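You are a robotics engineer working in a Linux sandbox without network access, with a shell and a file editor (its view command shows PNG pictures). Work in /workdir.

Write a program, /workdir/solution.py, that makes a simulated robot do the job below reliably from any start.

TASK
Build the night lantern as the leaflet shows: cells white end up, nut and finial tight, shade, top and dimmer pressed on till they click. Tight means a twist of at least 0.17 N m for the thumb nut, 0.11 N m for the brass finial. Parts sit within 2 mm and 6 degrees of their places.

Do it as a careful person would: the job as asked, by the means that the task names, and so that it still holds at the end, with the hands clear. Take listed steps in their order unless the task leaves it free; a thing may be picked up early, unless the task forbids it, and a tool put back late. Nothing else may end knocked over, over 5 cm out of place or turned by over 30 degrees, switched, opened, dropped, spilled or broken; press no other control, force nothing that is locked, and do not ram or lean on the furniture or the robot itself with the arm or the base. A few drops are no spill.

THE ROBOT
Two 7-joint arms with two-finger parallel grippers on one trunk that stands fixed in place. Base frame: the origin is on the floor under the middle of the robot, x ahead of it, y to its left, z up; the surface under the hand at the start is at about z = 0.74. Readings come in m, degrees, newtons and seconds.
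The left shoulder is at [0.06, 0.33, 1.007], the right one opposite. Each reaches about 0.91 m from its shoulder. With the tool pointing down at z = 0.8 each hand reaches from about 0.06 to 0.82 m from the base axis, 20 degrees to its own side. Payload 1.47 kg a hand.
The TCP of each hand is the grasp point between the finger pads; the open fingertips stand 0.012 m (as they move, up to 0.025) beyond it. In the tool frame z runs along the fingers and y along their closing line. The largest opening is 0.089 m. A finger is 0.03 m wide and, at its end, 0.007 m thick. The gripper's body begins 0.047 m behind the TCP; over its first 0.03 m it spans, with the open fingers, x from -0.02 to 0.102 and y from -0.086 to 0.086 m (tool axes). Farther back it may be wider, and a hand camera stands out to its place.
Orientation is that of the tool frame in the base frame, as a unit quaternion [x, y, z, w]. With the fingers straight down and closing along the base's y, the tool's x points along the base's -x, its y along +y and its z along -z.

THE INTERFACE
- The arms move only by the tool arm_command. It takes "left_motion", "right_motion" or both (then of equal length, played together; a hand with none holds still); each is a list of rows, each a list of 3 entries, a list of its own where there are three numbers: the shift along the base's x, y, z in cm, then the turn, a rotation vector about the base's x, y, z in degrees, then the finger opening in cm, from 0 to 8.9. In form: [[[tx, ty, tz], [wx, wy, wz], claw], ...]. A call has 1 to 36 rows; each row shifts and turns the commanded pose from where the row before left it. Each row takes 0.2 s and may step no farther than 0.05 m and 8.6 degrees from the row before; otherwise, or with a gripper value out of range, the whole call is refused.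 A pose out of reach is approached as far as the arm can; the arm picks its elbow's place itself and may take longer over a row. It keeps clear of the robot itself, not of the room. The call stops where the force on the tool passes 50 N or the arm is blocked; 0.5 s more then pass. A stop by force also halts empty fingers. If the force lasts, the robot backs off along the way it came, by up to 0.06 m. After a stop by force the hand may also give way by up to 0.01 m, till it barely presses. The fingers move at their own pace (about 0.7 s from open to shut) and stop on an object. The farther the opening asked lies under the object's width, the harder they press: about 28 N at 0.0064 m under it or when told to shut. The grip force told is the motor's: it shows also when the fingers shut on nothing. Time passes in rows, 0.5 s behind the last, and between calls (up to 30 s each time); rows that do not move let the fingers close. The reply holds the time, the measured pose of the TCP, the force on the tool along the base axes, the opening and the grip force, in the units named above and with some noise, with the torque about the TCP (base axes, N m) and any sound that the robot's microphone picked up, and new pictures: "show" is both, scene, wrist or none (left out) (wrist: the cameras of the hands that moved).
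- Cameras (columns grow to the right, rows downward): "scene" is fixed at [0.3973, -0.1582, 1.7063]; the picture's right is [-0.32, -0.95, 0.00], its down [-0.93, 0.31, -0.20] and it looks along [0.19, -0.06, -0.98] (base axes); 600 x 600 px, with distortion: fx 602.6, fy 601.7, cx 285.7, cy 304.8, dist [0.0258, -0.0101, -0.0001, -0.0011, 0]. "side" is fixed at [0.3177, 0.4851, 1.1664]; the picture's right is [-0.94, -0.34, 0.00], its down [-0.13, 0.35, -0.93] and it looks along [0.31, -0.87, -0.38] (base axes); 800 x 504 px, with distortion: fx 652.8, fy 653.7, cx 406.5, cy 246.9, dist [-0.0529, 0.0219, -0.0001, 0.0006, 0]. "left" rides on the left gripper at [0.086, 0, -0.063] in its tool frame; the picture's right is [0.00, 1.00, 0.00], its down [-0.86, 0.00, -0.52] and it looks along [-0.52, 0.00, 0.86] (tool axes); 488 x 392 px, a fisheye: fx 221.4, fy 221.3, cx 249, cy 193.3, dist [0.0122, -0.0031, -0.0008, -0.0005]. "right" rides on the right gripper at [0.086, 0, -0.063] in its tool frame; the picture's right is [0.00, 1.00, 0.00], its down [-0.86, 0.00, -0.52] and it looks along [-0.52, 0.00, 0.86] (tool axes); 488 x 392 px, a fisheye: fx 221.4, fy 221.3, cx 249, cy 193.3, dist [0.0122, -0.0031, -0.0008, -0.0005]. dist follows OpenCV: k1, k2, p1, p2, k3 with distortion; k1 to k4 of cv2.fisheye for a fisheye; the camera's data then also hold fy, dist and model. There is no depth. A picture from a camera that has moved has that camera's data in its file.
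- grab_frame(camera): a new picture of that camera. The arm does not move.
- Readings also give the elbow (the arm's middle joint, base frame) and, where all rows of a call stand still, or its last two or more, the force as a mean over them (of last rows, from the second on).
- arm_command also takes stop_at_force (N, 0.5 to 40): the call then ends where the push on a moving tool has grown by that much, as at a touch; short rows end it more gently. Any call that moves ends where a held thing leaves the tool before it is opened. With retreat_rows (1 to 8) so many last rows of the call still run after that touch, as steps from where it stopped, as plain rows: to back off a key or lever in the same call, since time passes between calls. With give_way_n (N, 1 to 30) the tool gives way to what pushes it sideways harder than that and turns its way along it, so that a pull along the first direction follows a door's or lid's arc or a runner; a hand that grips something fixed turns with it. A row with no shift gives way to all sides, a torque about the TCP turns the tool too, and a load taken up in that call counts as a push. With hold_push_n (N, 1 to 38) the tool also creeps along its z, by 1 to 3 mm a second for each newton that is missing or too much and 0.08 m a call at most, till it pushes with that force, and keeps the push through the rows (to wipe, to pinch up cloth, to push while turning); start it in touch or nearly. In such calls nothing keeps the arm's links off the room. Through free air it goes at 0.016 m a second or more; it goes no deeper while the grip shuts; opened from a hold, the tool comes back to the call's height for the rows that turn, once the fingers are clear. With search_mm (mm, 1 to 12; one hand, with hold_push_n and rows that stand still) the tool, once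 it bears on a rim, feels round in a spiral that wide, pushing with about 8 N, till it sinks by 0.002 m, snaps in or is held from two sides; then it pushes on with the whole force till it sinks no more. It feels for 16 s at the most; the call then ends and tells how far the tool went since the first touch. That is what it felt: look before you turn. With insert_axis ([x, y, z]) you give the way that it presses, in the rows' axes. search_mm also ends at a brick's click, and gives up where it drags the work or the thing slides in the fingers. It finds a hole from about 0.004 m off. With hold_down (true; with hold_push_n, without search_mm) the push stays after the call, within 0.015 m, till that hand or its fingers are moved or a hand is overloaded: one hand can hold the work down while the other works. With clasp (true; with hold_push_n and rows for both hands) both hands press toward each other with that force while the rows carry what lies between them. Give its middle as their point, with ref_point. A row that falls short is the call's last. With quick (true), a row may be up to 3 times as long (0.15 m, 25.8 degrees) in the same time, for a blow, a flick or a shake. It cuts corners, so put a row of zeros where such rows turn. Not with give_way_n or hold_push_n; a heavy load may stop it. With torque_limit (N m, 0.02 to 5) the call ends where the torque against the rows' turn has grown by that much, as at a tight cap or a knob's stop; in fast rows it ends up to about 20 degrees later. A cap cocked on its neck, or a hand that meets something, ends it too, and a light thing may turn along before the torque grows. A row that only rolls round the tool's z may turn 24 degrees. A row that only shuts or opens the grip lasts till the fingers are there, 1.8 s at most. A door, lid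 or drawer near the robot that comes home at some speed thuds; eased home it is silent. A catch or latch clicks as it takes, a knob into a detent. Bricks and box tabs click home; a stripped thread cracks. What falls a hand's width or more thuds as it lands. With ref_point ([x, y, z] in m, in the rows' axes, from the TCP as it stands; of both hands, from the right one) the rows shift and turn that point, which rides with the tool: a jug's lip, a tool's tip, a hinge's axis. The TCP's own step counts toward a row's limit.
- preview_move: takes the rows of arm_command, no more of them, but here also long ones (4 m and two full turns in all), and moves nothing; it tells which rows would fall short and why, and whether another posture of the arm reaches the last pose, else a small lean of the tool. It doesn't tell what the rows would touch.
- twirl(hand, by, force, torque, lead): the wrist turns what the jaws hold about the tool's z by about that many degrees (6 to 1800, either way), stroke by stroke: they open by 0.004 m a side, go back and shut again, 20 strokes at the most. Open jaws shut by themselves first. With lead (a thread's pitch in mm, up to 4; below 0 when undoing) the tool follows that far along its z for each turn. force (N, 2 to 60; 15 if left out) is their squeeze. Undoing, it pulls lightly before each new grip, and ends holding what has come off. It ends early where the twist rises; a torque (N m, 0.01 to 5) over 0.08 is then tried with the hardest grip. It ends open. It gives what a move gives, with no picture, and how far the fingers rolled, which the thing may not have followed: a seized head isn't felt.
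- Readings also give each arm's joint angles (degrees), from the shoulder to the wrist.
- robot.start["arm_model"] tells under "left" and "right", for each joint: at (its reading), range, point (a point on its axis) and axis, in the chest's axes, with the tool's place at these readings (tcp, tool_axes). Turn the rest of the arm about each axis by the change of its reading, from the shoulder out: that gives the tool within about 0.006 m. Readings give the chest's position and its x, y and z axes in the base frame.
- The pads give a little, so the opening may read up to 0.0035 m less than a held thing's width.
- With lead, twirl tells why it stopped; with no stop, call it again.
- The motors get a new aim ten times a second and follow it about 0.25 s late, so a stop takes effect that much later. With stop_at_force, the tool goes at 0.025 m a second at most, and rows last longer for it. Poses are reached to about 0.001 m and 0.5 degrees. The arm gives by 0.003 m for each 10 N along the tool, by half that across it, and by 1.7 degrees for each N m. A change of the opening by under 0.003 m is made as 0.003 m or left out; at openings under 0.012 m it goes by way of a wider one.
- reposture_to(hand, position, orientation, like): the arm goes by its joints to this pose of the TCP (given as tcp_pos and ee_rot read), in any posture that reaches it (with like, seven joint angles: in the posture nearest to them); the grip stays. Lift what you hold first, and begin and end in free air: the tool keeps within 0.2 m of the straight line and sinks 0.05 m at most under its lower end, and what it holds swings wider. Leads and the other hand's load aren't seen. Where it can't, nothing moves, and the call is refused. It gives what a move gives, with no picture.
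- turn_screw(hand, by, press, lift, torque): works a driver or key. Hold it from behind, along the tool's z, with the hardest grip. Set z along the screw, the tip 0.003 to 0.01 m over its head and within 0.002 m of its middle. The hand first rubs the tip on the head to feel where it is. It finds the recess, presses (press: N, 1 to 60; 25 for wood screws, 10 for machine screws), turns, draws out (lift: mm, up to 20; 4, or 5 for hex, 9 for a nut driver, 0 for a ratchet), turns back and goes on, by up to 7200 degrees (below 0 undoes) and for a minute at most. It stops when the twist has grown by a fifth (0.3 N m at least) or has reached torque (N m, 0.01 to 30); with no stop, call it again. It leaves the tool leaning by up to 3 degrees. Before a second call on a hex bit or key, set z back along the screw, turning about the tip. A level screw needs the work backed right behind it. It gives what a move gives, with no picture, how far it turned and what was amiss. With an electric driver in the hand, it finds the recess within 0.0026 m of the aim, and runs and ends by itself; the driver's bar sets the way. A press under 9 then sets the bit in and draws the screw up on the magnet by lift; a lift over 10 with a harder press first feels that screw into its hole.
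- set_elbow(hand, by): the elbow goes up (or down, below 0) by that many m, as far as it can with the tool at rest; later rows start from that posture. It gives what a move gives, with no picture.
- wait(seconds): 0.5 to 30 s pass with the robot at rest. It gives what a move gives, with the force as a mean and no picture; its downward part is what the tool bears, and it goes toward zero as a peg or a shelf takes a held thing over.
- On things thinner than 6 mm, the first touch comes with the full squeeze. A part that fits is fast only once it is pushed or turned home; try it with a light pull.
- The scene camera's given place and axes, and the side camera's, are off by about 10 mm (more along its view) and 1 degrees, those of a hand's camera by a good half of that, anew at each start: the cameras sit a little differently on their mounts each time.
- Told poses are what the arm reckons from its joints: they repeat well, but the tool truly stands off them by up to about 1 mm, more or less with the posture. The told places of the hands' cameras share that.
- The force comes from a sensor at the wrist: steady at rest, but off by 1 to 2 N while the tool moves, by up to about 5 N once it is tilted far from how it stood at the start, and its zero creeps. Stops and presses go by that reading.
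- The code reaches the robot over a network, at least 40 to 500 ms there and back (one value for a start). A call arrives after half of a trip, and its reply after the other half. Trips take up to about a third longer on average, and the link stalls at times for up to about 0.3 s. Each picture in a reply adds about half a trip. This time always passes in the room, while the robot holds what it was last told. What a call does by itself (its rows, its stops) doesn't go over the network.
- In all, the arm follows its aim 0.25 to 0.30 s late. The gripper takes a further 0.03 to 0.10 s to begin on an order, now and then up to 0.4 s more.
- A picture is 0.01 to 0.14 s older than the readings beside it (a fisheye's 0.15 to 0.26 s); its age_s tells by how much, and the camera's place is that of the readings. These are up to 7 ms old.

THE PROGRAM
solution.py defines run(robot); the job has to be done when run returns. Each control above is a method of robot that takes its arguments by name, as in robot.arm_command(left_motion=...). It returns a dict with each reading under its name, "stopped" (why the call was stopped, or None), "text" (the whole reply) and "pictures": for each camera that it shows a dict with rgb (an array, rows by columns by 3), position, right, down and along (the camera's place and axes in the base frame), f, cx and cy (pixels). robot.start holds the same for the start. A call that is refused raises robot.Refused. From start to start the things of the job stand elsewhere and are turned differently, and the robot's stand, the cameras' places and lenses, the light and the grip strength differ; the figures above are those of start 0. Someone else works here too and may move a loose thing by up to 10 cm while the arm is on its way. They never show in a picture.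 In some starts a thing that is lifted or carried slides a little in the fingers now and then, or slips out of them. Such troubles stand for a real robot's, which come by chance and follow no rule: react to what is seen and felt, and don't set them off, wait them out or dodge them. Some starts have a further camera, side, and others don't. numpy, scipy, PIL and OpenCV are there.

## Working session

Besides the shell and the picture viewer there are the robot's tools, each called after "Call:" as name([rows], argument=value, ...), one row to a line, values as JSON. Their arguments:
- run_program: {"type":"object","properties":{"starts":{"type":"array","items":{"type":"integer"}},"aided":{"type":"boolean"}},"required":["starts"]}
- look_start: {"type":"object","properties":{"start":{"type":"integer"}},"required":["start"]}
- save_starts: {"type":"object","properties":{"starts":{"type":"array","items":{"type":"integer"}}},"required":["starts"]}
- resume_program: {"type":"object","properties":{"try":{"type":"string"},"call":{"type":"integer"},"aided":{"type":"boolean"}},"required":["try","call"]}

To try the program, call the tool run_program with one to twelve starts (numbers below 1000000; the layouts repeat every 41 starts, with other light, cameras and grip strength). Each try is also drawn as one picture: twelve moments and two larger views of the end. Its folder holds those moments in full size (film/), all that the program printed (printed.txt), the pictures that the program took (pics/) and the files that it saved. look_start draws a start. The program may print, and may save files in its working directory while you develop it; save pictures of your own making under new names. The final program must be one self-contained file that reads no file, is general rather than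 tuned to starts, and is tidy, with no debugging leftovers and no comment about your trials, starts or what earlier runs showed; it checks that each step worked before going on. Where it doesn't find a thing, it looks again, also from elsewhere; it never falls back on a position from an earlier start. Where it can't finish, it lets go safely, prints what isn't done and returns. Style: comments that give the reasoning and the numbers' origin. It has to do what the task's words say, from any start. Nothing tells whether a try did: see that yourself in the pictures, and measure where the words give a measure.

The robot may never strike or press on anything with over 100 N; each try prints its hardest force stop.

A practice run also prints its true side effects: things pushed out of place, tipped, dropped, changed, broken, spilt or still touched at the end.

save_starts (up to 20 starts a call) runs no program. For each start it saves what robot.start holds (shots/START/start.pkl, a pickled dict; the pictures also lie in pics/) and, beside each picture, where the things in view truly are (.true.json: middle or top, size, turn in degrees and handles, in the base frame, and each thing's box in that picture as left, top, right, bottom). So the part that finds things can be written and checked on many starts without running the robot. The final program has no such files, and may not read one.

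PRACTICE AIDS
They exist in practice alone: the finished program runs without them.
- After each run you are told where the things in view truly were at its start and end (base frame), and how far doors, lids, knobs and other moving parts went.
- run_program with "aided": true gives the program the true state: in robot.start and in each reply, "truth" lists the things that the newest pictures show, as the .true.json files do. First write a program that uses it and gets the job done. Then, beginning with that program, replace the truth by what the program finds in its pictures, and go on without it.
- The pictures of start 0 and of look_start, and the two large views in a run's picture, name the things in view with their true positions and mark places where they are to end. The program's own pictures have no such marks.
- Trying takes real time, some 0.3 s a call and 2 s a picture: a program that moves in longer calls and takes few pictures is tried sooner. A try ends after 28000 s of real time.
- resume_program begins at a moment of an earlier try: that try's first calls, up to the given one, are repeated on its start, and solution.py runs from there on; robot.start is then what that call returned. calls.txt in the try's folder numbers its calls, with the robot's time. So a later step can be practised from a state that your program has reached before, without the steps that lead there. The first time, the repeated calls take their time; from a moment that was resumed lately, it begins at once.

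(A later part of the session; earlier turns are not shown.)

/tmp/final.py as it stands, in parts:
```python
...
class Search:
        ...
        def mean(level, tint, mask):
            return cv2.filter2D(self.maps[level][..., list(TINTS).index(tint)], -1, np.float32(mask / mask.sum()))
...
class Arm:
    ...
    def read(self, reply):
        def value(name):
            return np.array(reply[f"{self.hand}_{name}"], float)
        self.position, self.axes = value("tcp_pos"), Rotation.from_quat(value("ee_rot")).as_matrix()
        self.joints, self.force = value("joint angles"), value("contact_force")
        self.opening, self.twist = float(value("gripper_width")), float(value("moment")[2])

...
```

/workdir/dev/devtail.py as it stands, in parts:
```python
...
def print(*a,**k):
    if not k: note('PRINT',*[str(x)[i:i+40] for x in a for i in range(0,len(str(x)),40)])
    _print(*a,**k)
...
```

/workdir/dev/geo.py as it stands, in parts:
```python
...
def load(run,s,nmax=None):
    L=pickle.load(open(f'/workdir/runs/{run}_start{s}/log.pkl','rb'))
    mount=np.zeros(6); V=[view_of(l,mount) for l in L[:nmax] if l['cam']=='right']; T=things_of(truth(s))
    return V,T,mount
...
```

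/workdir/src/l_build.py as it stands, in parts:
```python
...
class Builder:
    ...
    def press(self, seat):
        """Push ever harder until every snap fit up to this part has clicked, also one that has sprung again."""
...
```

Call:
run_program(starts=[207,209,212,214,217,224,229])

```text
start 207: the program ran to its end; ended at 739 s after 457 calls; force stops 0; side effects: none; picture: runs/033_start207/film.png
truly, at the start (base frame, m): lantern foot middle [0.677, -0.235, 0.783], turned -92.0 degrees; green cell middle [0.68, -0.079, 0.765], turned -178.0 degrees; green cell middle [0.586, -0.136, 0.765], turned -102.0 degrees; green cell middle [0.651, -0.328, 0.765], turned 73.0 degrees; battery barrel middle [0.739, -0.1, 0.766], turned -21.0 degrees; brass collar middle [0.79, 0.056, 0.746], turned 177.0 degrees; light plate middle [0.496, -0.059, 0.747], turned 159.0 degrees; amber filter middle [0.502, -0.17, 0.757], turned 39.0 degrees; thumb nut middle [0.582, -0.313, 0.748], turned 115.0 degrees; lantern shade middle [0.801, -0.211, 0.766], turned 72.0 degrees; lantern top middle [0.723, -0.446, 0.753], turned -101.0 degrees; brass finial middle [0.653, -0.45, 0.754], turned -56.0 degrees; dimmer cap middle [0.537, -0.226, 0.747], turned 105.0 degrees; anchor winch middle [0.575, 0.115, 0.747], turned -90.0 degrees; foremast middle [0.675, 0.115, 0.771], turned -90.0 degrees; deck crane middle [0.575, 0.2, 0.755], turned -90.0 degrees
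truly, at the end (base frame, m): lantern foot middle [0.676, -0.234, 0.783], turned -95.0 degrees; green cell middle [0.67, -0.244, 0.781], turned -63.0 degrees; green cell middle [0.688, -0.235, 0.781], turned 43.0 degrees; green cell middle [0.671, -0.223, 0.781], turned -172.0 degrees; battery barrel middle [0.676, -0.234, 0.782], turned -26.0 degrees; brass collar middle [0.676, -0.235, 0.762], turned 174.0 degrees; light plate middle [0.677, -0.234, 0.815], turned 153.0 degrees; amber filter middle [0.677, -0.233, 0.834], turned 40.0 degrees; thumb nut middle [0.676, -0.234, 0.825], turned 106.0 degrees; lantern shade middle [0.677, -0.234, 0.843], turned 73.0 degrees; lantern top middle [0.677, -0.234, 0.876], turned -101.0 degrees; brass finial middle [0.677, -0.234, 0.895], turned 47.0 degrees; dimmer cap middle [0.633, -0.231, 0.764], turned -24.0 degrees; crane tower middle [0.575, 0.28, 0.755], turned -90.0 degrees; model hull middle [0.665, 0.356, 0.802], turned -90.0 degrees; deck crane middle [0.575, 0.2, 0.755], turned -90.0 degrees
The lantern is built.

start 209: the program ran to its end; ended at 815 s after 448 calls; force stops 0; side effects: none; picture: runs/033_start209/film.png
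truly, at the start (base frame, m): lantern foot middle [0.599, -0.278, 0.783], turned -90.0 degrees; green cell middle [0.501, -0.174, 0.765], turned -84.0 degrees; green cell middle [0.349, -0.217, 0.765], turned 13.0 degrees; green cell middle [0.43, -0.346, 0.765], turned 175.0 degrees; battery barrel middle [0.736, -0.216, 0.766], turned 68.0 degrees; brass collar middle [0.741, -0.028, 0.746], turned -139.0 degrees; light plate middle [0.618, -0.043, 0.747], turned 87.0 degrees; amber filter middle [0.622, -0.181, 0.757], turned 166.0 degrees; thumb nut middle [0.461, -0.466, 0.748], turned 173.0 degrees; lantern shade middle [0.432, -0.205, 0.766], turned 11.0 degrees; lantern top middle [0.496, -0.338, 0.753], turned 98.0 degrees; brass finial middle [0.601, -0.432, 0.754], turned -159.0 degrees; dimmer cap middle [0.661, -0.507, 0.747], turned -44.0 degrees; anchor winch middle [0.475, 0.065, 0.747], turned -90.0 degrees; foremast middle [0.575, 0.065, 0.771], turned -90.0 degrees; deck crane middle [0.475, 0.15, 0.755], turned -90.0 degrees
truly, at the end (base frame, m): lantern foot middle [0.599, -0.279, 0.783], turned -94.0 degrees; green cell middle [0.592, -0.288, 0.781], turned 31.0 degrees; green cell middle [0.611, -0.279, 0.781], turned 161.0 degrees; green cell middle [0.594, -0.268, 0.781], turned -68.0 degrees; battery barrel middle [0.599, -0.278, 0.782], turned 62.0 degrees; brass collar middle [0.598, -0.278, 0.762], turned -143.0 degrees; light plate middle [0.599, -0.279, 0.815], turned 79.0 degrees; amber filter middle [0.599, -0.279, 0.834], turned 165.0 degrees; thumb nut middle [0.599, -0.279, 0.825], turned 158.0 degrees; lantern shade middle [0.599, -0.279, 0.843], turned 11.0 degrees; lantern top middle [0.599, -0.279, 0.876], turned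 97.0 degrees; brass finial middle [0.599, -0.279, 0.895], turned -69.0 degrees; dimmer cap middle [0.556, -0.276, 0.764], turned 157.0 degrees; model hull middle [0.565, 0.306, 0.802], turned -90.0 degrees; crane tower middle [0.475, 0.23, 0.755], turned -90.0 degrees; deck crane middle [0.475, 0.15, 0.755], turned -90.0 degrees
The lantern is built.

start 212: the program ran to its end; ended at 799 s after 459 calls; force stops 0; side effects: none; picture: runs/033_start212/film.png
truly, at the start (base frame, m): lantern foot middle [0.526, -0.178, 0.783], turned -14.0 degrees; green cell middle [0.379, -0.113, 0.765], turned 58.0 degrees; green cell middle [0.693, -0.071, 0.765], turned 111.0 degrees; green cell middle [0.581, -0.418, 0.765], turned -49.0 degrees; battery barrel middle [0.628, -0.022, 0.766], turned -19.0 degrees; brass collar middle [0.511, 0.054, 0.746], turned -164.0 degrees; light plate middle [0.657, -0.253, 0.747], turned -116.0 degrees; amber filter middle [0.57, -0.349, 0.757], turned 177.0 degrees; thumb nut middle [0.656, -0.359, 0.748], turned -179.0 degrees; lantern shade middle [0.757, -0.142, 0.766], turned 27.0 degrees; lantern top middle [0.658, -0.477, 0.753], turned -129.0 degrees; brass finial middle [0.515, -0.334, 0.754], turned 22.0 degrees; dimmer cap middle [0.452, -0.484, 0.747], turned -68.0 degrees; anchor winch middle [0.525, 0.115, 0.747], turned -90.0 degrees; foremast middle [0.625, 0.115, 0.771], turned -90.0 degrees; deck crane middle [0.525, 0.2, 0.755], turned -90.0 degrees
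truly, at the end (base frame, m): lantern foot middle [0.525, -0.179, 0.783], turned -18.0 degrees; green cell middle [0.529, -0.167, 0.781], turned -80.0 degrees; green cell middle [0.533, -0.188, 0.781], turned 137.0 degrees; green cell middle [0.513, -0.181, 0.781], turned -20.0 degrees; battery barrel middle [0.525, -0.179, 0.782], turned -25.0 degrees; brass collar middle [0.526, -0.178, 0.762], turned -165.0 degrees; light plate middle [0.526, -0.179, 0.815], turned -123.0 degrees; amber filter middle [0.526, -0.178, 0.834], turned 177.0 degrees; thumb nut middle [0.525, -0.179, 0.825], turned -78.0 degrees; lantern shade middle [0.526, -0.179, 0.843], turned 72.0 degrees; lantern top middle [0.526, -0.179, 0.876], turned -129.0 degrees; brass finial middle [0.526, -0.179, 0.895], turned 25.0 degrees; dimmer cap middle [0.512, -0.22, 0.764], turned 106.0 degrees; model hull middle [0.615, 0.356, 0.802], turned -90.0 degrees; crane tower middle [0.525, 0.28, 0.755], turned -90.0 degrees; deck crane middle [0.525, 0.2, 0.755], turned -90.0 degrees
dimmer: the fingers did not close on the dimmer
The lantern is built.

start 214: the program ran to its end; ended at 822 s after 412 calls; force stops 0; side effects: none; picture: runs/033_start214/film.png
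truly, at the start (base frame, m): lantern foot middle [0.568, -0.213, 0.783], turned -88.0 degrees; green cell middle [0.356, -0.042, 0.765], turned 18.0 degrees; green cell middle [0.474, -0.068, 0.765], turned 111.0 degrees; green cell middle [0.617, -0.299, 0.765], turned -158.0 degrees; battery barrel middle [0.564, -0.035, 0.766], turned -153.0 degrees; brass collar middle [0.37, -0.126, 0.746], turned -44.0 degrees; light plate middle [0.467, 0.046, 0.747], turned 112.0 degrees; amber filter middle [0.674, -0.279, 0.757], turned -88.0 degrees; thumb nut middle [0.458, -0.284, 0.748], turned -91.0 degrees; lantern shade middle [0.603, -0.407, 0.766], turned -80.0 degrees; lantern top middle [0.491, -0.491, 0.753], turned 144.0 degrees; brass finial middle [0.559, -0.338, 0.754], turned -70.0 degrees; dimmer cap middle [0.47, -0.209, 0.747], turned 83.0 degrees; anchor winch middle [0.475, 0.115, 0.747], turned -90.0 degrees; deck crane middle [0.475, 0.2, 0.755], turned -90.0 degrees; foremast middle [0.575, 0.115, 0.771], turned -90.0 degrees
truly, at the end (base frame, m): lantern foot middle [0.567, -0.215, 0.783], turned -90.0 degrees; green cell middle [0.579, -0.215, 0.781], turned 170.0 degrees; green cell middle [0.561, -0.205, 0.781], turned -121.0 degrees; green cell middle [0.561, -0.226, 0.781], turned -39.0 degrees; battery barrel middle [0.567, -0.215, 0.782], turned -156.0 degrees; brass collar middle [0.567, -0.214, 0.762], turned -48.0 degrees; light plate middle [0.568, -0.216, 0.815], turned 108.0 degrees; amber filter middle [0.568, -0.216, 0.834], turned -88.0 degrees; thumb nut middle [0.567, -0.215, 0.825], turned 83.0 degrees; lantern shade middle [0.568, -0.216, 0.843], turned -79.0 degrees; lantern top middle [0.568, -0.216, 0.876], turned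 -126.0 degrees; brass finial middle [0.568, -0.216, 0.895], turned -149.0 degrees; dimmer cap middle [0.524, -0.215, 0.764], turned 21.0 degrees; model hull middle [0.565, 0.356, 0.802], turned -90.0 degrees; crane tower middle [0.475, 0.28, 0.755], turned -90.0 degrees; deck crane middle [0.475, 0.2, 0.755], turned -90.0 degrees
The lantern is built.

start 217: the program ran to its end; ended at 735 s after 439 calls; force stops 0; side effects: none; picture: runs/033_start217/film.png
truly, at the start (base frame, m): lantern foot middle [0.54, -0.263, 0.783], turned -49.0 degrees; green cell middle [0.601, 0.018, 0.765], turned -150.0 degrees; green cell middle [0.587, -0.09, 0.765], turned -103.0 degrees; green cell middle [0.426, -0.134, 0.765], turned 179.0 degrees; battery barrel middle [0.654, -0.06, 0.766], turned 49.0 degrees; brass collar middle [0.676, 0.072, 0.746], turned 26.0 degrees; light plate middle [0.727, -0.211, 0.747], turned 73.0 degrees; amber filter middle [0.711, -0.399, 0.757], turned 118.0 degrees; thumb nut middle [0.648, -0.209, 0.748], turned 82.0 degrees; lantern shade middle [0.395, -0.346, 0.766], turned -6.0 degrees; lantern top middle [0.458, -0.422, 0.753], turned -87.0 degrees; brass finial middle [0.527, -0.072, 0.754], turned 110.0 degrees; dimmer cap middle [0.655, -0.436, 0.747], turned 5.0 degrees; model hull middle [0.565, 0.356, 0.802], turned -90.0 degrees; crane tower middle [0.475, 0.28, 0.755], turned -90.0 degrees; deck crane middle [0.475, 0.2, 0.755], turned -90.0 degrees
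truly, at the end (base frame, m): lantern foot middle [0.539, -0.262, 0.783], turned -53.0 degrees; green cell middle [0.541, -0.273, 0.781], turned -38.0 degrees; green cell middle [0.528, -0.257, 0.781], turned 10.0 degrees; green cell middle [0.548, -0.254, 0.781], turned 8.0 degrees; battery barrel middle [0.54, -0.262, 0.782], turned 45.0 degrees; brass collar middle [0.54, -0.262, 0.762], turned 68.0 degrees; light plate middle [0.539, -0.262, 0.815], turned 70.0 degrees; amber filter middle [0.539, -0.261, 0.834], turned 119.0 degrees; thumb nut middle [0.539, -0.262, 0.825], turned 69.0 degrees; lantern shade middle [0.539, -0.262, 0.843], turned -6.0 degrees; lantern top middle [0.539, -0.262, 0.876], turned -88.0 degrees; brass finial middle [0.539, -0.262, 0.895], turned -175.0 degrees; dimmer cap middle [0.505, -0.288, 0.764], turned -107.0 degrees; model hull middle [0.565, 0.356, 0.802], turned -90.0 degrees; crane tower middle [0.475, 0.28, 0.755], turned -90.0 degrees; deck crane middle [0.475, 0.2, 0.755], turned -90.0 degrees
dimmer: it has slid in the fingers
The lantern is built.

start 224: the program ran to its end; ended at 705 s after 429 calls; force stops 0; side effects: none; picture: runs/033_start224/film.png
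truly, at the start (base frame, m): lantern foot middle [0.554, -0.145, 0.783], turned -98.0 degrees; green cell middle [0.441, -0.049, 0.765], turned 170.0 degrees; green cell middle [0.529, 0.003, 0.765], turned -86.0 degrees; green cell middle [0.659, -0.216, 0.765], turned -57.0 degrees; battery barrel middle [0.382, -0.032, 0.766], turned -88.0 degrees; brass collar middle [0.606, 0.013, 0.746], turned -103.0 degrees; light plate middle [0.682, 0.107, 0.747], turned -112.0 degrees; amber filter middle [0.566, -0.406, 0.757], turned 97.0 degrees; thumb nut middle [0.637, -0.267, 0.748], turned 149.0 degrees; lantern shade middle [0.698, -0.361, 0.766], turned -178.0 degrees; lantern top middle [0.421, -0.414, 0.753], turned 128.0 degrees; brass finial middle [0.403, -0.244, 0.754], turned 107.0 degrees; dimmer cap middle [0.501, -0.34, 0.747], turned 158.0 degrees; anchor winch middle [0.475, 0.165, 0.747], turned -90.0 degrees; foremast middle [0.575, 0.165, 0.771], turned -90.0 degrees; deck crane middle [0.475, 0.25, 0.755], turned -90.0 degrees
truly, at the end (base frame, m): lantern foot middle [0.552, -0.146, 0.783], turned -102.0 degrees; green cell middle [0.564, -0.148, 0.781], turned -8.0 degrees; green cell middle [0.548, -0.134, 0.781], turned 38.0 degrees; green cell middle [0.544, -0.154, 0.781], turned 51.0 degrees; battery barrel middle [0.552, -0.146, 0.782], turned -94.0 degrees; brass collar middle [0.552, -0.146, 0.762], turned -101.0 degrees; light plate middle [0.553, -0.145, 0.815], turned -117.0 degrees; amber filter middle [0.553, -0.145, 0.834], turned 97.0 degrees; thumb nut middle [0.552, -0.146, 0.825], turned 142.0 degrees; lantern shade middle [0.553, -0.145, 0.843], turned -178.0 degrees; lantern top middle [0.553, -0.145, 0.876],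 turned 128.0 degrees; brass finial middle [0.553, -0.145, 0.895], turned 108.0 degrees; dimmer cap middle [0.51, -0.137, 0.764], turned 98.0 degrees; model hull middle [0.565, 0.406, 0.802], turned -90.0 degrees; crane tower middle [0.475, 0.33, 0.755], turned -90.0 degrees; deck crane middle [0.475, 0.25, 0.755], turned -90.0 degrees
The lantern is built.

start 229: the program ran to its end; ended at 711 s after 421 calls; force stops 0; side effects: none; picture: runs/033_start229/film.png
truly, at the start (base frame, m): lantern foot middle [0.642, -0.176, 0.783], turned 173.0 degrees; green cell middle [0.618, -0.038, 0.765], turned -134.0 degrees; green cell middle [0.605, 0.036, 0.765], turned -71.0 degrees; green cell middle [0.501, -0.168, 0.765], turned -178.0 degrees; battery barrel middle [0.459, -0.077, 0.766], turned -49.0 degrees; brass collar middle [0.687, -0.038, 0.746], turned 113.0 degrees; light plate middle [0.37, -0.072, 0.747], turned -66.0 degrees; amber filter middle [0.802, -0.24, 0.757], turned -146.0 degrees; thumb nut middle [0.75, -0.154, 0.748], turned 69.0 degrees; lantern shade middle [0.683, -0.321, 0.766], turned 41.0 degrees; lantern top middle [0.466, -0.269, 0.753], turned -41.0 degrees; brass finial middle [0.606, -0.316, 0.754], turned -12.0 degrees; dimmer cap middle [0.784, -0.353, 0.747], turned -151.0 degrees; anchor winch middle [0.525, 0.165, 0.747], turned -90.0 degrees; foremast middle [0.625, 0.165, 0.771], turned -90.0 degrees; deck crane middle [0.525, 0.25, 0.755], turned -90.0 degrees
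truly, at the end (base frame, m): lantern foot middle [0.643, -0.175, 0.783], turned 171.0 degrees; green cell middle [0.654, -0.171, 0.781], turned -24.0 degrees; green cell middle [0.633, -0.168, 0.781], turned 54.0 degrees; green cell middle [0.641, -0.187, 0.781], turned -128.0 degrees; battery barrel middle [0.643, -0.175, 0.782], turned -51.0 degrees; brass collar middle [0.643, -0.175, 0.762], turned 111.0 degrees; light plate middle [0.643, -0.175, 0.815], turned -68.0 degrees; amber filter middle [0.644, -0.176, 0.834], turned -101.0 degrees; thumb nut middle [0.643, -0.175, 0.825], turned 41.0 degrees; lantern shade middle [0.643, -0.175, 0.843], turned 41.0 degrees; lantern top middle [0.643, -0.175, 0.876], turned -41.0 degrees; brass finial middle [0.643, -0.175, 0.895], turned 17.0 degrees; dimmer cap middle [0.649, -0.133, 0.764], turned -55.0 degrees; crane tower middle [0.525, 0.33, 0.755], turned -90.0 degrees; model hull middle [0.615, 0.406, 0.802], turned -90.0 degrees; deck crane middle [0.525, 0.25, 0.755], turned -90.0 degrees
The lantern is built.
```

```bash
cd /workdir; cat > /tmp/summ.py <<'E'
import sys,glob,re
for run in sorted(glob.glob('/workdir/runs/%s_start*'%sys.argv[1])):
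    L=open(run+'/notes.txt').read().splitlines(); cur=None; tw={}; pecks={}; press={}
    for l in L:
        w=l.split()
        if len(w)<3: continue
        if w[2]=='MOUNT': cur=w[3]
        if w[2]=='twist': tw.setdefault(cur,[]).append(float(w[3]))
        if w[2]=='peck': pecks[cur]=pecks.get(cur,0)+1
        if w[2]=='press': press.setdefault(cur,[]).append(w[3])
    print(run.split('/')[-1],{k:(max(v),v[-1],len(v)) for k,v in tw.items()},{k:v for k,v in pecks.items() if v>(3 if k=='cell' else 1)},press)
    for l in L:
        if 'PRINT' in l and 'built' not in l: print('    ',l)
E
python3 /tmp/summ.py 033; grep -n -B8 -A25 "PRINT dimmer" runs/033_start212/notes.txt | cut -c1-170; grep -n -B8 -A16 "PRINT dimmer" runs/033_start217/notes.txt | cut -c1-170
```

```text
033_start207 {'nut': (0.25, 0.25, 27), 'finial': (0.3, 0.3, 5)} {} {'dimmer': ['12', '18'], 'shade': ['12', '18'], 'top': ['12']}
033_start209 {'nut': (0.34, 0.23, 29), 'finial': (0.26, 0.26, 8)} {'cell': 9} {'dimmer': ['12', '18'], 'shade': ['12', '18', '24'], 'top': ['12']}
033_start212 {'nut': (0.31, 0.19, 29), 'finial': (0.27, 0.27, 7)} {'top': 3} {'dimmer': ['12', '18'], 'shade': ['12', '18', '24'], 'top': ['12']}
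     105 202 PRINT dimmer: the fingers did not close on the  dimmer
033_start214 {'nut': (0.29, 0.16, 13), 'finial': (0.27, 0.27, 5)} {} {'dimmer': ['12', '18'], 'shade': ['12', '18'], 'top': ['12']}
033_start217 {'nut': (0.31, 0.1, 14), 'finial': (0.27, 0.27, 6)} {} {'dimmer': ['12', '18'], 'shade': ['12', '18', '24'], 'top': ['12'], 'finial': ['12']}
     112 206 PRINT dimmer: it has slid in the fingers
033_start224 {'nut': (0.26, 0.17, 28), 'finial': (0.29, 0.29, 5)} {'top': 3} {'dimmer': ['12', '18'], 'shade': ['12', '18'], 'top': ['12']}
033_start229 {'nut': (0.33, 0.16, 14), 'finial': (0.3, 0.3, 4)} {} {'dimmer': ['12', '18', '24'], 'shade': ['12', '18', '24'], 'top': ['12']}
31-88 168 sight foot [0.33 0.35] 0.34
32-91 173 shift barrel -0.66 [0.31, 0.31]
33-93 180 peck 0 0 [-0.04 -0.27 -4.9 ] [ 0.1  0.2 -0.4]
34-94 182 lowered -0.2 [-0.4  0.3  0.7]
35-97 185 shift barrel -0.01 [0.3, 0.3]
36-97 185 MOUNT dimmer
37-101 190 sight dimmer [ 0.48 -1.02] 0.3
38-105 202 grip dimmer 90 0 0.0
39:105 202 PRINT dimmer: the fingers did not close on the  dimmer
40-125 229 survey 8 8 [-1.15  0.6  -8.26 -2.08 -0.78  6.02]
41-125 229 MOUNT dimmer
42-128 240 sight dimmer [-0.05  0.25] 0.33
43-132 251 grip dimmer 90 0 16.8
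44-136 261 sight foot [ 0.42 -0.44] 0.27
45-139 264 shift dimmer -0.25 [0.09, 0.1]
46-142 277 peck 0 0 [-2.15 -0.09 -4.75] [-0.2  0.3  0.5]
47-143 279 press 12 1.35 [-5.1  0.7 11.8] 0
48-144 280 press 18 0.17 [-7.8  0.7 18. ] 1
49-147 284 MOUNT collar
50-151 290 sight collar [ 1.05 -1.21] 0.34
51-155 298 grip collar -105 0 59.2
52-158 301 sight foot [-1.46 -0.58] 0.32
53-158 301 guide [0.22 0.62] [0.22 0.62] 0.3
54-161 305 shift collar -0.81 [0.38, 0.39]
55-163 310 peck 0 0 [-0.13  0.31 -4.6 ] [ 0.   0.1 -0.1]
56-164 314 lowered -0.0 [-0.3  0.5 -0.2]
57-167 317 shift collar -2.17 [0.24, 0.25]
58-167 317 MOUNT plate
59-170 321 sight plate [-0.13 -0.57] 0.38
60-173 328 grip plate -105 0 52.4
61-176 332 sight foot [ 0.35 -0.23] 0.31
62-178 334 shift plate -1.0 [0.28, 0.3]
63-180 338 peck 0 0 [ 0.    0.42 -5.3 ] [-0.2  0.2 -0.3]
64-181 340 lowered -0.2 [-0.3  0.2  0. ]
33-94 181 peck 0 0 [ 0.29 -0.09 -4.4 ] [ 0.3 -0.2 -0.3]
34-95 183 lowered 0.0 [-0.1  0.2  0.4]
35-98 186 shift barrel -1.16 [0.35, 0.36]
36-98 186 MOUNT dimmer
37-102 191 sight dimmer [ 1.57 -1.81] 0.21
38-105 197 grip dimmer -45 0 16.8
39-108 202 sight foot [-0.48  0.15] 0.32
40-112 206 shift dimmer -1.93 [0.16, 0.15]
41:112 206 PRINT dimmer: it has slid in the fingers
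42-113 207 pull 2.2 92.12 [ 0.2  0.  -0.1]
43-115 210 bare 293 0
44-116 211 shift dimmer 0.76 [0.29, 0.29]
45-120 218 set down dimmer 0.0 0.23 1.55
46-121 219 MOUNT dimmer
47-125 223 sight dimmer [1.74 0.14] 0.4
48-128 230 grip dimmer 180 0 16.8
49-133 237 sight foot [ 0.06 -0.25] 0.34
50-137 242 shift dimmer -0.31 [0.19, 0.19]
51-140 254 peck 0 0 [-1.44  1.48 -4.97] [-0.3 -0.4  2.1]
52-141 256 press 12 1.26 [-2.8  0.8 11.2] 0
53-142 258 press 18 0.26 [-6.8 -0.1 18.6] 1
54-145 262 MOUNT collar
55-149 268 sight collar [ 0.4  -1.39] 0.38
56-152 274 grip collar -30 15 58.8
57-156 279 bare 1313 0
```

View /workdir/runs/033_start214/film.png

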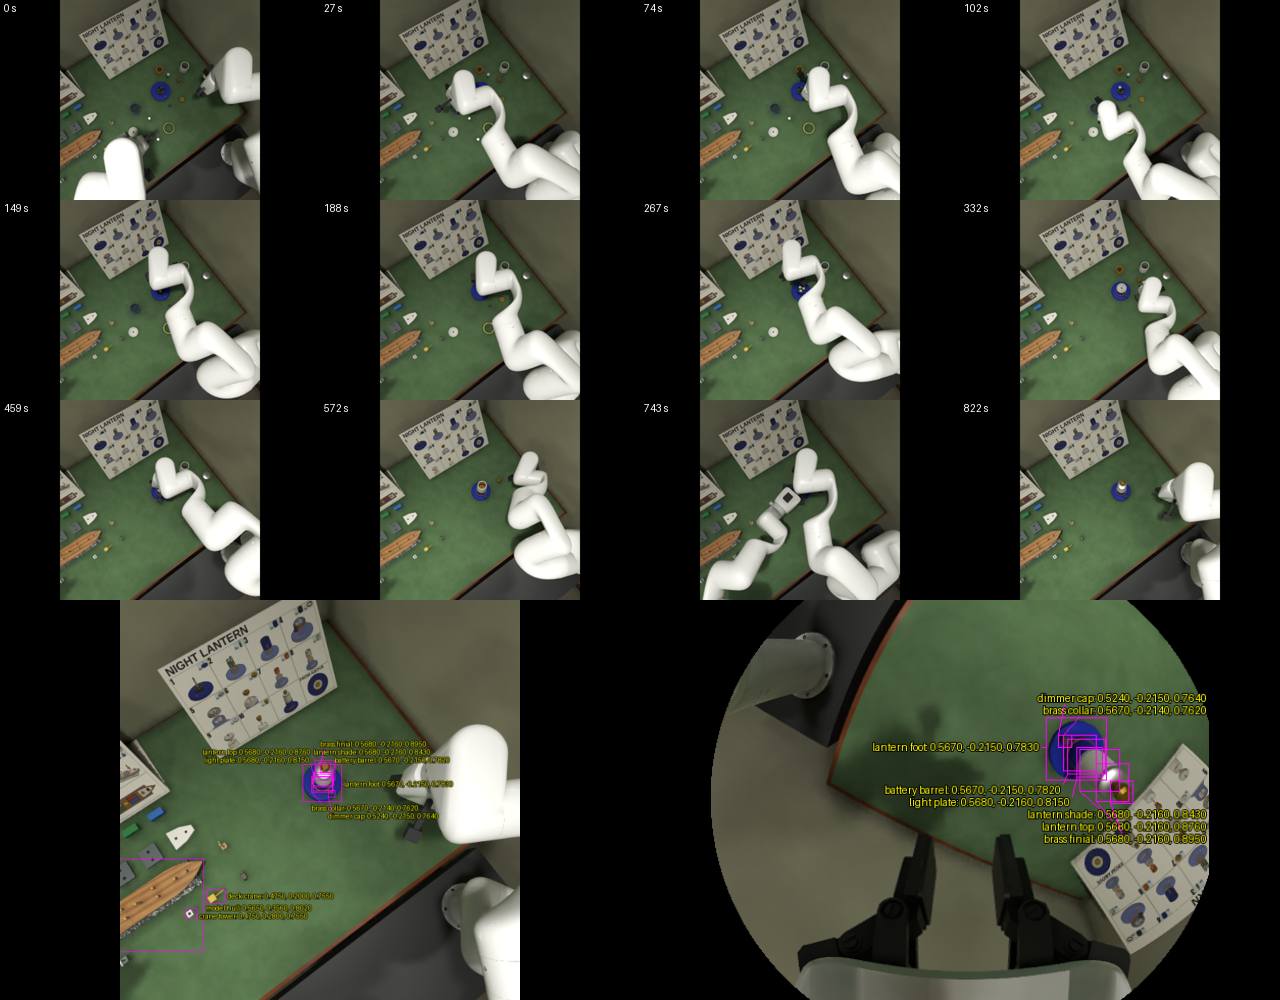

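```bash
cd /workdir; for s in 207 224 217 214; do echo == $s; awk '/MOUNT nut/{f=1} /MOUNT filter/{f=0} f' runs/033_start$s/notes.txt | awk '$3=="twist"{printf "%s/%s ",$4,$5; next} $3=="stroke"||$3=="pull"||$3=="peck"{print}' | cut -c1-600; echo; done; awk '/MOUNT finial/{f=1} f' runs/033_start217/notes.txt | cut -c1-200; awk '/MOUNT cell/{f=1} /MOUNT barrel/{f=0} f' runs/033_start209/notes.txt | cut -c1-200
```

```text
== 207
205 348 peck 0 0 [ 0.7  -0.79 -4.2 ] [ 0.5 -1.4  4.6]
210 356 pull 0.1 82.4 [ 3.6 -2.4 -5.2]
216 366 stroke 315.39 315.39 81.4 [0.07, 0.23, 0.03] None
223 379 stroke 315.05 630.44 80.43 [-0.03, 0.23, 0.01] None
230 392 stroke 315.16 945.6 79.84 [0.0, 0.11, 0.0] None
237 405 stroke 315.03 1260.63 78.98 [0.02, 0.12, 0.0] None
244 418 stroke 315.02 1575.66 78.0 [0.05, 0.19, 0.03] None
251 431 stroke 315.03 1890.68 77.02 [0.06, 0.14, 0.0] None
258 442 stroke 105.83 1996.51 76.75 [0.06, 0.05, -0.01] stopped in row 6 (right hand): the torqu
0.06/23.1 0.08/23.1 0.08/23.1 0.08/23.1 0.09/23.1 0.08/23.1 0.07/23.1 0.12/23.1 0.11/23.1 0.15/23.1 0.12/23.1 0.11/23.1 0.1/23.1 0.14/23.1 0.17/23.1 0.17/23.1 0.17/23.1 0.2/23.1 0.25/23.1 0.23/23.1 0.22/23.1 0.22/23.1 0.23/23.4 0.24/23.4 0.24/23.4 0.21/24.1 0.25/24.5 

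== 224
186 324 peck 0 0 [ 0.25 -0.43 -4.2 ] [-2.5 -0.3  3.9]
190 330 pull 0.1 82.1 [ 0.5 -2.9 -4.6]
196 341 stroke 314.92 314.92 80.8 [-0.01, -0.05, 0.02] None
202 352 stroke 315.15 630.06 80.13 [-0.01, 0.0, 0.03] None
209 365 stroke 314.81 944.88 79.15 [-0.03, -0.04, 0.02] None
216 377 stroke 315.03 1259.91 78.58 [0.0, 0.02, 0.03] None
223 390 stroke 315.27 1575.18 77.4 [-0.01, -0.04, 0.02] None
230 403 stroke 315.03 1890.21 76.73 [-0.01, 0.0, 0.03] None
237 414 stroke 121.38 2011.59 76.4 [0.0, -0.06, -0.08] stopped in row 6 (right hand): the torqu
0.07/23.1 0.08/23.1 0.08/23.1 0.11/23.1 0.09/23.1 0.1/23.1 0.1/23.1 0.12/23.1 0.13/23.1 0.13/23.1 0.1/23.1 0.13/23.1 0.18/23.1 0.13/23.1 0.1/23.1 0.17/23.1 0.18/23.1 0.21/23.1 0.16/23.1 0.25/23.4 0.24/23.4 0.18/23.4 0.26/23.4 0.21/24.1 0.22/24.5 0.2/24.8 0.17/24.8 0.17/24.8 

== 217
214 371 peck 0 0 [ 0.06 -0.02 -4.2 ] [-2.   0.3  3.7]
218 377 pull 0.0 82.2 [ 1.3 -0.3 -8.5]
224 388 stroke 315.11 315.11 81.3 [-0.07, 0.05, 0.03] None
231 402 stroke 315.45 630.56 80.23 [0.0, 0.09, 0.04] None
238 415 stroke 314.86 945.42 79.65 [0.06, 0.03, 0.03] None
245 427 stroke 315.2 1260.62 78.58 [0.01, 0.07, 0.03] None
252 440 stroke 315.09 1575.71 77.7 [0.02, 0.05, 0.02] None
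259 453 stroke 315.34 1891.05 76.92 [0.08, -0.08, 0.03] None
266 465 stroke 107.07 1998.11 76.7 [-0.05, 0.04, -0.03] stopped in row 7 (right hand): the torqu
0.13/23.1 0.13/23.1 0.19/23.1 0.26/23.1 0.19/23.1 0.27/23.7 0.31/23.7 0.27/24.0 0.26/24.3 0.23/24.9 0.21/24.9 0.2/24.9 0.13/24.9 0.1/24.9 

== 214
174 349 peck 0 0 [ 0.66  0.03 -4.4 ] [0.3 0.7 2.6]
178 356 pull -0.0 82.2 [ 0.5  0.2 -7.8]
184 369 stroke 314.94 314.94 81.5 [0.06, -0.16, -0.01] None
191 384 stroke 315.16 630.1 80.63 [0.08, -0.15, 0.01] None
198 398 stroke 314.92 945.02 80.05 [0.13, -0.14, 0.01] None
205 413 stroke 315.03 1260.06 78.88 [-0.05, -0.01, 0.02] None
212 428 stroke 314.67 1574.72 78.2 [-0.02, -0.12, -0.02] None
219 442 stroke 315.28 1890.0 77.33 [-0.01, -0.03, 0.0] None
226 455 stroke 105.64 1995.65 76.8 [-0.03, -0.13, -0.05] stopped in row 6 (right hand): the torqu
0.11/23.2 0.11/23.2 0.18/23.2 0.25/23.2 0.19/23.2 0.29/23.5 0.24/23.5 0.28/23.5 0.28/24.1 0.22/24.4 0.2/24.9 0.2/24.9 0.16/24.9 

347 578 MOUNT finial
351 582 sight finial [ 0.6  -0.26] 0.48
354 588 grip finial 15 0 24.9
358 596 sight foot [-0.96  0.28] 0.49
358 596 guide [0.29 0.  ] [ 0.71 -0.26] 0.46
362 606 left at [ 535.6 -247.   870.3] [-0.5 -0.6  0.5] [ 22.   49.   26.4  90.5 116.2  38.   26.1]
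363 608 left holds [-0.04  0.13 -0.05] [ 0.13 -0.07 -0.12] [-0.4 -0.6  0.5] 49.5
364 609 shift finial -0.7 [0.29, 0.29]
367 614 peck 0 0 [ 0.56  0.16 -2.5 ] [1.9 0.9 3.3]
371 620 pull 0.1 147.1 [ 0.7  0.3 -8.4]
376 627 grip finial 150 0 24.9
377 632 stroke 314.81 314.81 145.6 [0.03, -0.05, 0.03] None
383 641 grip finial 150 0 24.9
384 645 stroke 315.28 630.09 145.33 [0.03, 0.11, 0.03] None
390 654 grip finial 150 0 24.9
391 658 stroke 314.92 945.01 143.85 [-0.06, 0.12, 0.04] None
397 667 grip finial 150 0 24.9
398 671 stroke 315.05 1260.06 143.78 [-0.07, 0.13, 0.04] None
404 680 grip finial 150 0 24.9
405 684 stroke 315.05 1575.11 142.9 [-0.06, 0.04, 0.02] None
411 693 grip finial 150 0 24.9
412 697 stroke 315.5 1890.62 141.72 [-0.07, 0.11, 0.03] None
418 706 grip finial 150 0 24.9
420 710 press 12 -0.25 [-4.7  5.7 12.5] 3
420 710 stroke 96.13 1986.74 140.75 [-0.21, -0.08, -0.1] stopped in row 6 (right hand): the torqu
425 715 grip finial 144 0 24.9
426 716 twist 0.14 24.9 140.9 [-2.8 -1.7  2.2]
427 717 twist 0.15 24.9 140.9 [-2.9 -2.5  2.5]
428 718 twist 0.15 24.9 140.9 [-1.1 -3.   0.1]
429 719 twist 0.2 24.9 140.9 [-1.9 -3.1  2.2]
430 720 twist 0.18 24.9 140.8 [-2.6 -3.   2.1]
431 721 twist 0.27 24.9 140.7 [-2.2 -3.2  2.3]
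439 734 PRINT The lantern is built.
23 51 MOUNT cell
26 59 sight cell [ 0.24 -0.15] 0.54
29 67 grip cell -150 0 14.4
32 74 sight foot [0.13 0.7 ] 0.34
34 76 shift cell -1.5 [0.3, 0.3]
37 84 peck 0 0 [ 0.7  -0.48  0.98] [ 1.7 -1.2  2.8]
41 91 peck 0.8 0 [ 1.27 -0.38 -5.59] [ 0.3 -2.3  0.5]
42 93 lowered 1.29 [ 0.2 -0.9  0.8]
45 96 shift cell -0.11 [0.23, 0.23]
45 96 MOUNT cell
48 101 sight cell [0.62 0.34] 0.54
51 108 grip cell 0 0 14.4
54 114 sight foot [-0.64 -0.49] 0.38
57 118 shift cell 1.28 [0.25, 0.25]
60 126 peck 0 0 [ 1.26 -0.3  -0.85] [ 1.4 -0.3  2.7]
64 132 peck 0.8 0 [-0.54  1.23  0.88] [-1.4  0.   3.8]
68 137 peck -0.8 0 [ 0.78 -0.81 -0.6 ] [2.  1.2 3.5]
72 143 peck 0 0.8 [ 0.91  0.06 -0.75] [ 1.6 -0.7  3.3]
76 148 peck 0 -0.8 [-1.56 -0.05  0.59] [-1.1  0.3  3.8]
80 155 peck 1.3 0.7 [ 0.42  0.98 -6.92] [ 2.2 -1.1  1. ]
81 157 lowered -0.04 [ 0.7 -0.6  0.5]
84 161 shift cell 0.41 [0.3, 0.3]
84 161 MOUNT cell
88 166 sight cell [0.2  0.15] 0.4
91 173 grip cell 120 0 14.4
94 181 sight foot [ 0.29 -0.57] 0.31
97 185 shift cell 0.39 [0.16, 0.16]
99 191 peck 0 0 [ 0.44  0.13 -4.47] [ 1.4 -0.8  0. ]
100 193 lowered 0.03 [0.1 0.1 0.2]
103 197 shift cell 0.16 [0.26, 0.26]
```

```bash
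cd /workdir; cat > /tmp/gf.py <<'E'
import sys,glob,pickle,numpy as np
for run in sorted(glob.glob('/workdir/runs/03[03]_start*')):
    try: st,log=pickle.load(open(run+'/log.pkl','rb'))
    except Exception as e: print(run,e); continue
    L=[l.split() for l in open(run+'/notes.txt')]
    cur=None; tw={}
    for w in L:
        if len(w)<3: continue
        if w[2]=='MOUNT': cur=w[3]
        if w[2]=='twist': tw.setdefault(cur,[]).append((int(w[0]),float(w[3])))
    out=[]
    for k,v in tw.items():
        t=np.array([x[1] for x in v]); m2=np.convolve(t,[.5,.5],'valid').max() if len(t)>1 else t.max()
        g=np.mean([log[n-1][2]['right_grasp_force'] for n,_ in v])
        z=log[v[0][0]-3][2]['right_moment'][2], log[v[0][0]-4][2]['right_moment'][2], log[v[0][0]-5][2]['right_moment'][2]
        out.append(f"{k} grip {g:.1f} peak2 {m2:.2f} n {len(t)} zeros {z}")
    print(run[-12:],*out,sep=' | ')
E
python3 /tmp/gf.py
```

```text
030_start111
/030_start41 | nut grip 27.9 peak2 0.29 n 30 zeros (0.0, 0.0, 0.0) | finial grip 28.1 peak2 0.24 n 6 zeros (-0.01, -0.01, -0.01)
/030_start42 | nut grip 27.9 peak2 0.29 n 33 zeros (0.0, -0.01, 0.0) | finial grip 27.9 peak2 0.26 n 7 zeros (-0.01, -0.01, -0.01)
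/030_start47 | nut grip 27.8 peak2 0.34 n 27 zeros (0.0, 0.0, -0.01) | finial grip 28.0 peak2 0.26 n 6 zeros (0.0, 0.01, 0.01)
/030_start55 | nut grip 28.0 peak2 0.31 n 26 zeros (0.0, -0.01, 0.0) | finial grip 27.8 peak2 0.26 n 6 zeros (-0.01, 0.0, -0.01)
/030_start58 | nut grip 27.8 peak2 0.30 n 13 zeros (0.01, 0.0, 0.01) | finial grip 27.8 peak2 0.23 n 6 zeros (0.01, 0.0, 0.01)
/030_start62 | nut grip 27.8 peak2 0.34 n 14 zeros (0.02, 0.01, 0.02) | finial grip 27.7 peak2 0.23 n 5 zeros (0.02, 0.01, 0.01)
/030_start66 | nut grip 27.9 peak2 0.28 n 30 zeros (0.0, 0.0, -0.01) | finial grip 27.9 peak2 0.24 n 6 zeros (0.02, 0.01, 0.01)
033_start207 | nut grip 27.9 peak2 0.24 n 27 zeros (0.0, 0.01, 0.0) | finial grip 28.0 peak2 0.23 n 5 zeros (0.01, 0.0, 0.01)
033_start209 | nut grip 28.0 peak2 0.32 n 29 zeros (-0.01, 0.0, -0.01) | finial grip 27.9 peak2 0.24 n 8 zeros (-0.01, -0.02, -0.01)
033_start212 | nut grip 27.9 peak2 0.31 n 29 zeros (0.0, 0.01, 0.0) | finial grip 27.9 peak2 0.23 n 7 zeros (0.02, 0.02, 0.02)
033_start214 | nut grip 27.8 peak2 0.28 n 13 zeros (0.0, -0.02, -0.01) | finial grip 27.9 peak2 0.25 n 5 zeros (-0.01, 0.0, -0.01)
033_start217 | nut grip 28.0 peak2 0.29 n 14 zeros (0.01, 0.01, 0.02) | finial grip 27.9 peak2 0.23 n 6 zeros (0.02, 0.02, 0.02)
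033_start224 | nut grip 24.9 peak2 0.24 n 28 zeros (0.01, 0.01, 0.01) | finial grip 24.9 peak2 0.24 n 5 zeros (0.01, 0.01, 0.01)
033_start229 | nut grip 28.1 peak2 0.32 n 14 zeros (-0.01, -0.01, -0.01) | finial grip 27.9 peak2 0.25 n 4 zeros (-0.02, -0.02, -0.02)
```

```bash
cd /workdir; head -c 1500 runs/033_start224/calls.txt; echo; cat > /tmp/gf2.py <<'E'
import sys,glob,pickle,numpy as np
seen={}
for run in sorted(glob.glob('/workdir/runs/*_start*')):
    s=int(run.split('start')[-1])
    if s in seen: continue
    try: st,log=pickle.load(open(run+'/log.pkl','rb'))
    except Exception as e: continue
    g=[r['right_grasp_force'] for _,kw,r in log if isinstance(r,dict) and 'right_grasp_force' in r and r['right_grasp_force']>10]
    if len(g)>5: seen[s]=round(float(np.percentile(g,70)),1)
print(seen)
E
timeout 550 python3 /tmp/gf2.py
```

```text
1 3.8 s reposture_to
2 5.7 s reposture_to
3 6.5 s arm_command
4 8.4 s reposture_to
5 9.2 s arm_command
6 11.1 s reposture_to
7 11.9 s arm_command
8 13.9 s reposture_to
9 14.7 s arm_command
10 16.6 s reposture_to
11 17.4 s arm_command
12 19.2 s reposture_to
13 20.0 s arm_command
14 22.0 s reposture_to
15 22.8 s arm_command
16 24.5 s reposture_to
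17 25.4 s arm_command
18 33.2 s reposture_to
19 34.0 s arm_command
20 37.6 s reposture_to
21 38.4 s arm_command
22 41.6 s reposture_to
23 42.5 s arm_command
24 47.2 s arm_command
25 54.1 s reposture_to
26 54.9 s arm_command
27 56.4 s reposture_to
28 61.3 s arm_command
29 62.5 s arm_command
30 63.7 s arm_command
31 67.6 s reposture_to
32 68.4 s arm_command
33 69.9 s reposture_to
34 70.7 s arm_command
35 74.0 s arm_command
36 76.8 s arm_command
37 78.8 s arm_command
38 79.9 s arm_command
39 80.9 s arm_command
40 81.7 s arm_command
41 82.8 s arm_command
42 83.9 s reposture_to
43 85.5 s reposture_to
44 86.3 s arm_command
45 87.6 s reposture_to
46 91.2 s arm_command
47 92.3 s arm_command
48 93.3 s arm_command
49 97.3 s reposture_to
50 99.2 s reposture_to
51 100.0 s arm_command
52 102.1 s reposture_to
53 103.3 s reposture_to
54 104.1 s arm_command
55 107.5 s arm_command
56 110.3 s arm_command
57 112.3 s arm_command
58 113.3 s arm_command
59 114.3 s arm_command
60 115.1 s arm_command
61 116.2 s arm_command
62 118.0 s reposture_to
63 118.8 s arm_command
64 120.1 s reposture_to
65 123.7 s arm_command
66 124.7 s arm_command
67 125.7 s arm_comman
{19: 27.6, 11: 25.2, 16: 22.5, 18: 23.1, 17: 28.1, 2: 28.0, 6: 26.1, 22: 28.1, 5: 27.0, 1: 26.1, 15: 28.0, 21: 28.0, 25: 25.0, 8: 28.0, 45: 28.0, 50: 28.0, 51: 28.0, 64: 28.1, 67: 28.0, 68: 28.0, 111: 27.9, 41: 28.0, 42: 28.1, 47: 28.0, 55: 28.1, 58: 28.0, 62: 28.0, 66: 28.0, 105: 27.9, 82: 28.0, 85: 28.0, 86: 28.0, 89: 27.9, 91: 28.1, 92: 27.9, 94: 28.0, 207: 28.0, 209: 28.0, 212: 28.0, 214: 28.1, 217: 28.1, 224: 25.0, 229: 28.0}
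```

```bash
cd /workdir; for r in runs/*_start16 runs/*_start18 runs/*_start11 runs/*_start25 runs/*_start6 runs/*_start1; do if [ -f $r/notes.txt ]; then n=$(grep -c twist $r/notes.txt); if [ $n -gt 0 ]; then echo == $r; awk '/MOUNT nut/{f=1} /MOUNT filter/{f=0} f' $r/notes.txt | awk '$3=="twist"{printf "%s/%s ",$4,$5}' | cut -c1-700; echo; fi; fi; done
```

```text
(no output)
```

```bash
cd /workdir; cat > /tmp/gf2.py <<'E'
import sys,glob,pickle,numpy as np
for s in (16,18,11,25,6,1,5,19):
  for run in sorted(glob.glob('/workdir/runs/*_start%d'%s))[-2:]:
    try: st,log=pickle.load(open(run+'/log.pkl','rb'))
    except Exception as e: continue
    g=[(r['right_grasp_force'],kw['right_motion'][-1][2],r['right_gripper_width']) for _,kw,r in log if isinstance(r,dict) and 'right_motion' in kw and r['right_grasp_force']>10]
    if g:
        g=np.array(g); z=g[g[:,1]==0]
        print(run[-12:],len(g),len(z),np.percentile(g[:,0],[10,50,90]).round(1), np.percentile(z[:,0],[10,50,90]).round(1) if len(z) else '')
E
timeout 550 python3 /tmp/gf2.py
```

```text
/016_start16 149 149 [27.5 27.9 28.3] [27.5 27.9 28.3]
/019_start16 28 28 [27.4 27.8 28.2] [27.4 27.8 28.2]
/013_start18 106 106 [27.5 27.9 28.2] [27.5 27.9 28.2]
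/019_start18 24 24 [27.3 27.8 28.1] [27.3 27.8 28.1]
/017_start11 273 273 [25.5 25.9 26.3] [25.5 25.9 26.3]
/021_start25 161 161 [24.5 24.9 25.2] [24.5 24.9 25.2]
s/017_start6 361 361 [25.5 25.9 26.3] [25.5 25.9 26.3]
s/021_start6 174 174 [25.1 25.8 26.2] [25.1 25.8 26.2]
s/021_start1 155 155 [25.4 25.9 26.3] [25.4 25.9 26.3]
s/020_start5 677 677 [26.5 26.9 27.3] [26.5 26.9 27.3]
s/021_start5 168 168 [26.5 26.9 27.2] [26.5 26.9 27.2]
/008_start19 83 0 [17.  27.2 27.9] 
```

```bash
cd /workdir; python3 dev/final.py /tmp/final.py; awk 'length>130{print FNR": "$0}' /tmp/final.py; awk 'length>120' /tmp/final.py | wc -l; grep -n -i -E "trial|start |earlier|run [0-9]|debug|TODO" /tmp/final.py
```

```text
2103 lines; longest 144
650:         inside = [mean(i, tint, shape.contains(np.stack([x, y, np.full_like(x, LEVELS[i])], -1))) for i, tint in enumerate(COATS[name])]
666:         return [(Thing(name, spot), value) for spot, value in self.best_spots(self.likeness(name), SHAPES[name].radius, count, 0.15)]
672:         tint = self.maps[0][..., list(TINTS).index(COATS[name][0])] * (room.X[:, None] > room.front + 0.01)  # wood looks like brass
704:             poses = [resting(name, spot, tilt, toward) for toward in np.arange(0, 360, np.degrees(2 * MM / Thing(name, spot).bound))]
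1093:         return Thing(self.load.name, self.position + self.axes @ self.load.position, self.axes @ self.load.rotation, self.load.shape)
1485:             apart, reach = (np.linalg.norm((spots - place)[:, :2], axis=1) for place in (self.foot.position, self.arm.model.shoulder))
1542:             yield 2 * thing.shape.radius if thing.tilt > 5 else FITS[thing.name].width, [grasp(thing, side, lean, offset) for side in sides]
1828:             wrists = {side: joints[6] for side in arm.sides() for joints in islice(arm.postures(foot.position + UP * 0.15, tool_axes(side)), 1)}
1841:         on_lantern = [t for t in self.room.things if gap(t, self.scout.foot) < 0 and (t in self.scout.lantern or t.name == part.name)]
1886:                 views.append(scout.view_from(entry + heading(s) * 0.08 + UP * (0.12 + part.shape.height / 2), [s, s + 30, s - 30]))
1892:         askew = perches(name, entry, scout.foot.position - reach + UP * 0.02, scout.foot.position + reach + UP * highest, views, scout.lantern)
44
365:        start = (self.eye - position) @ axes
1006:                jacobian, error, _, _ = self.step(joints, start + s * (position - start), turn(s * swing) @ tool)
1459:            view, trial = self.overhead(point, other_side), thing.copy()
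1461:            snap(trial, [view], slides(5 * MM), others)
1462:            contrast = refine(trial, [view], ON_TABLE_TURNING, others)
1465:                    self.shift_lantern(trial.position, trial.rotation)
1466:                thing.position, thing.rotation = trial.position, trial.rotation
```

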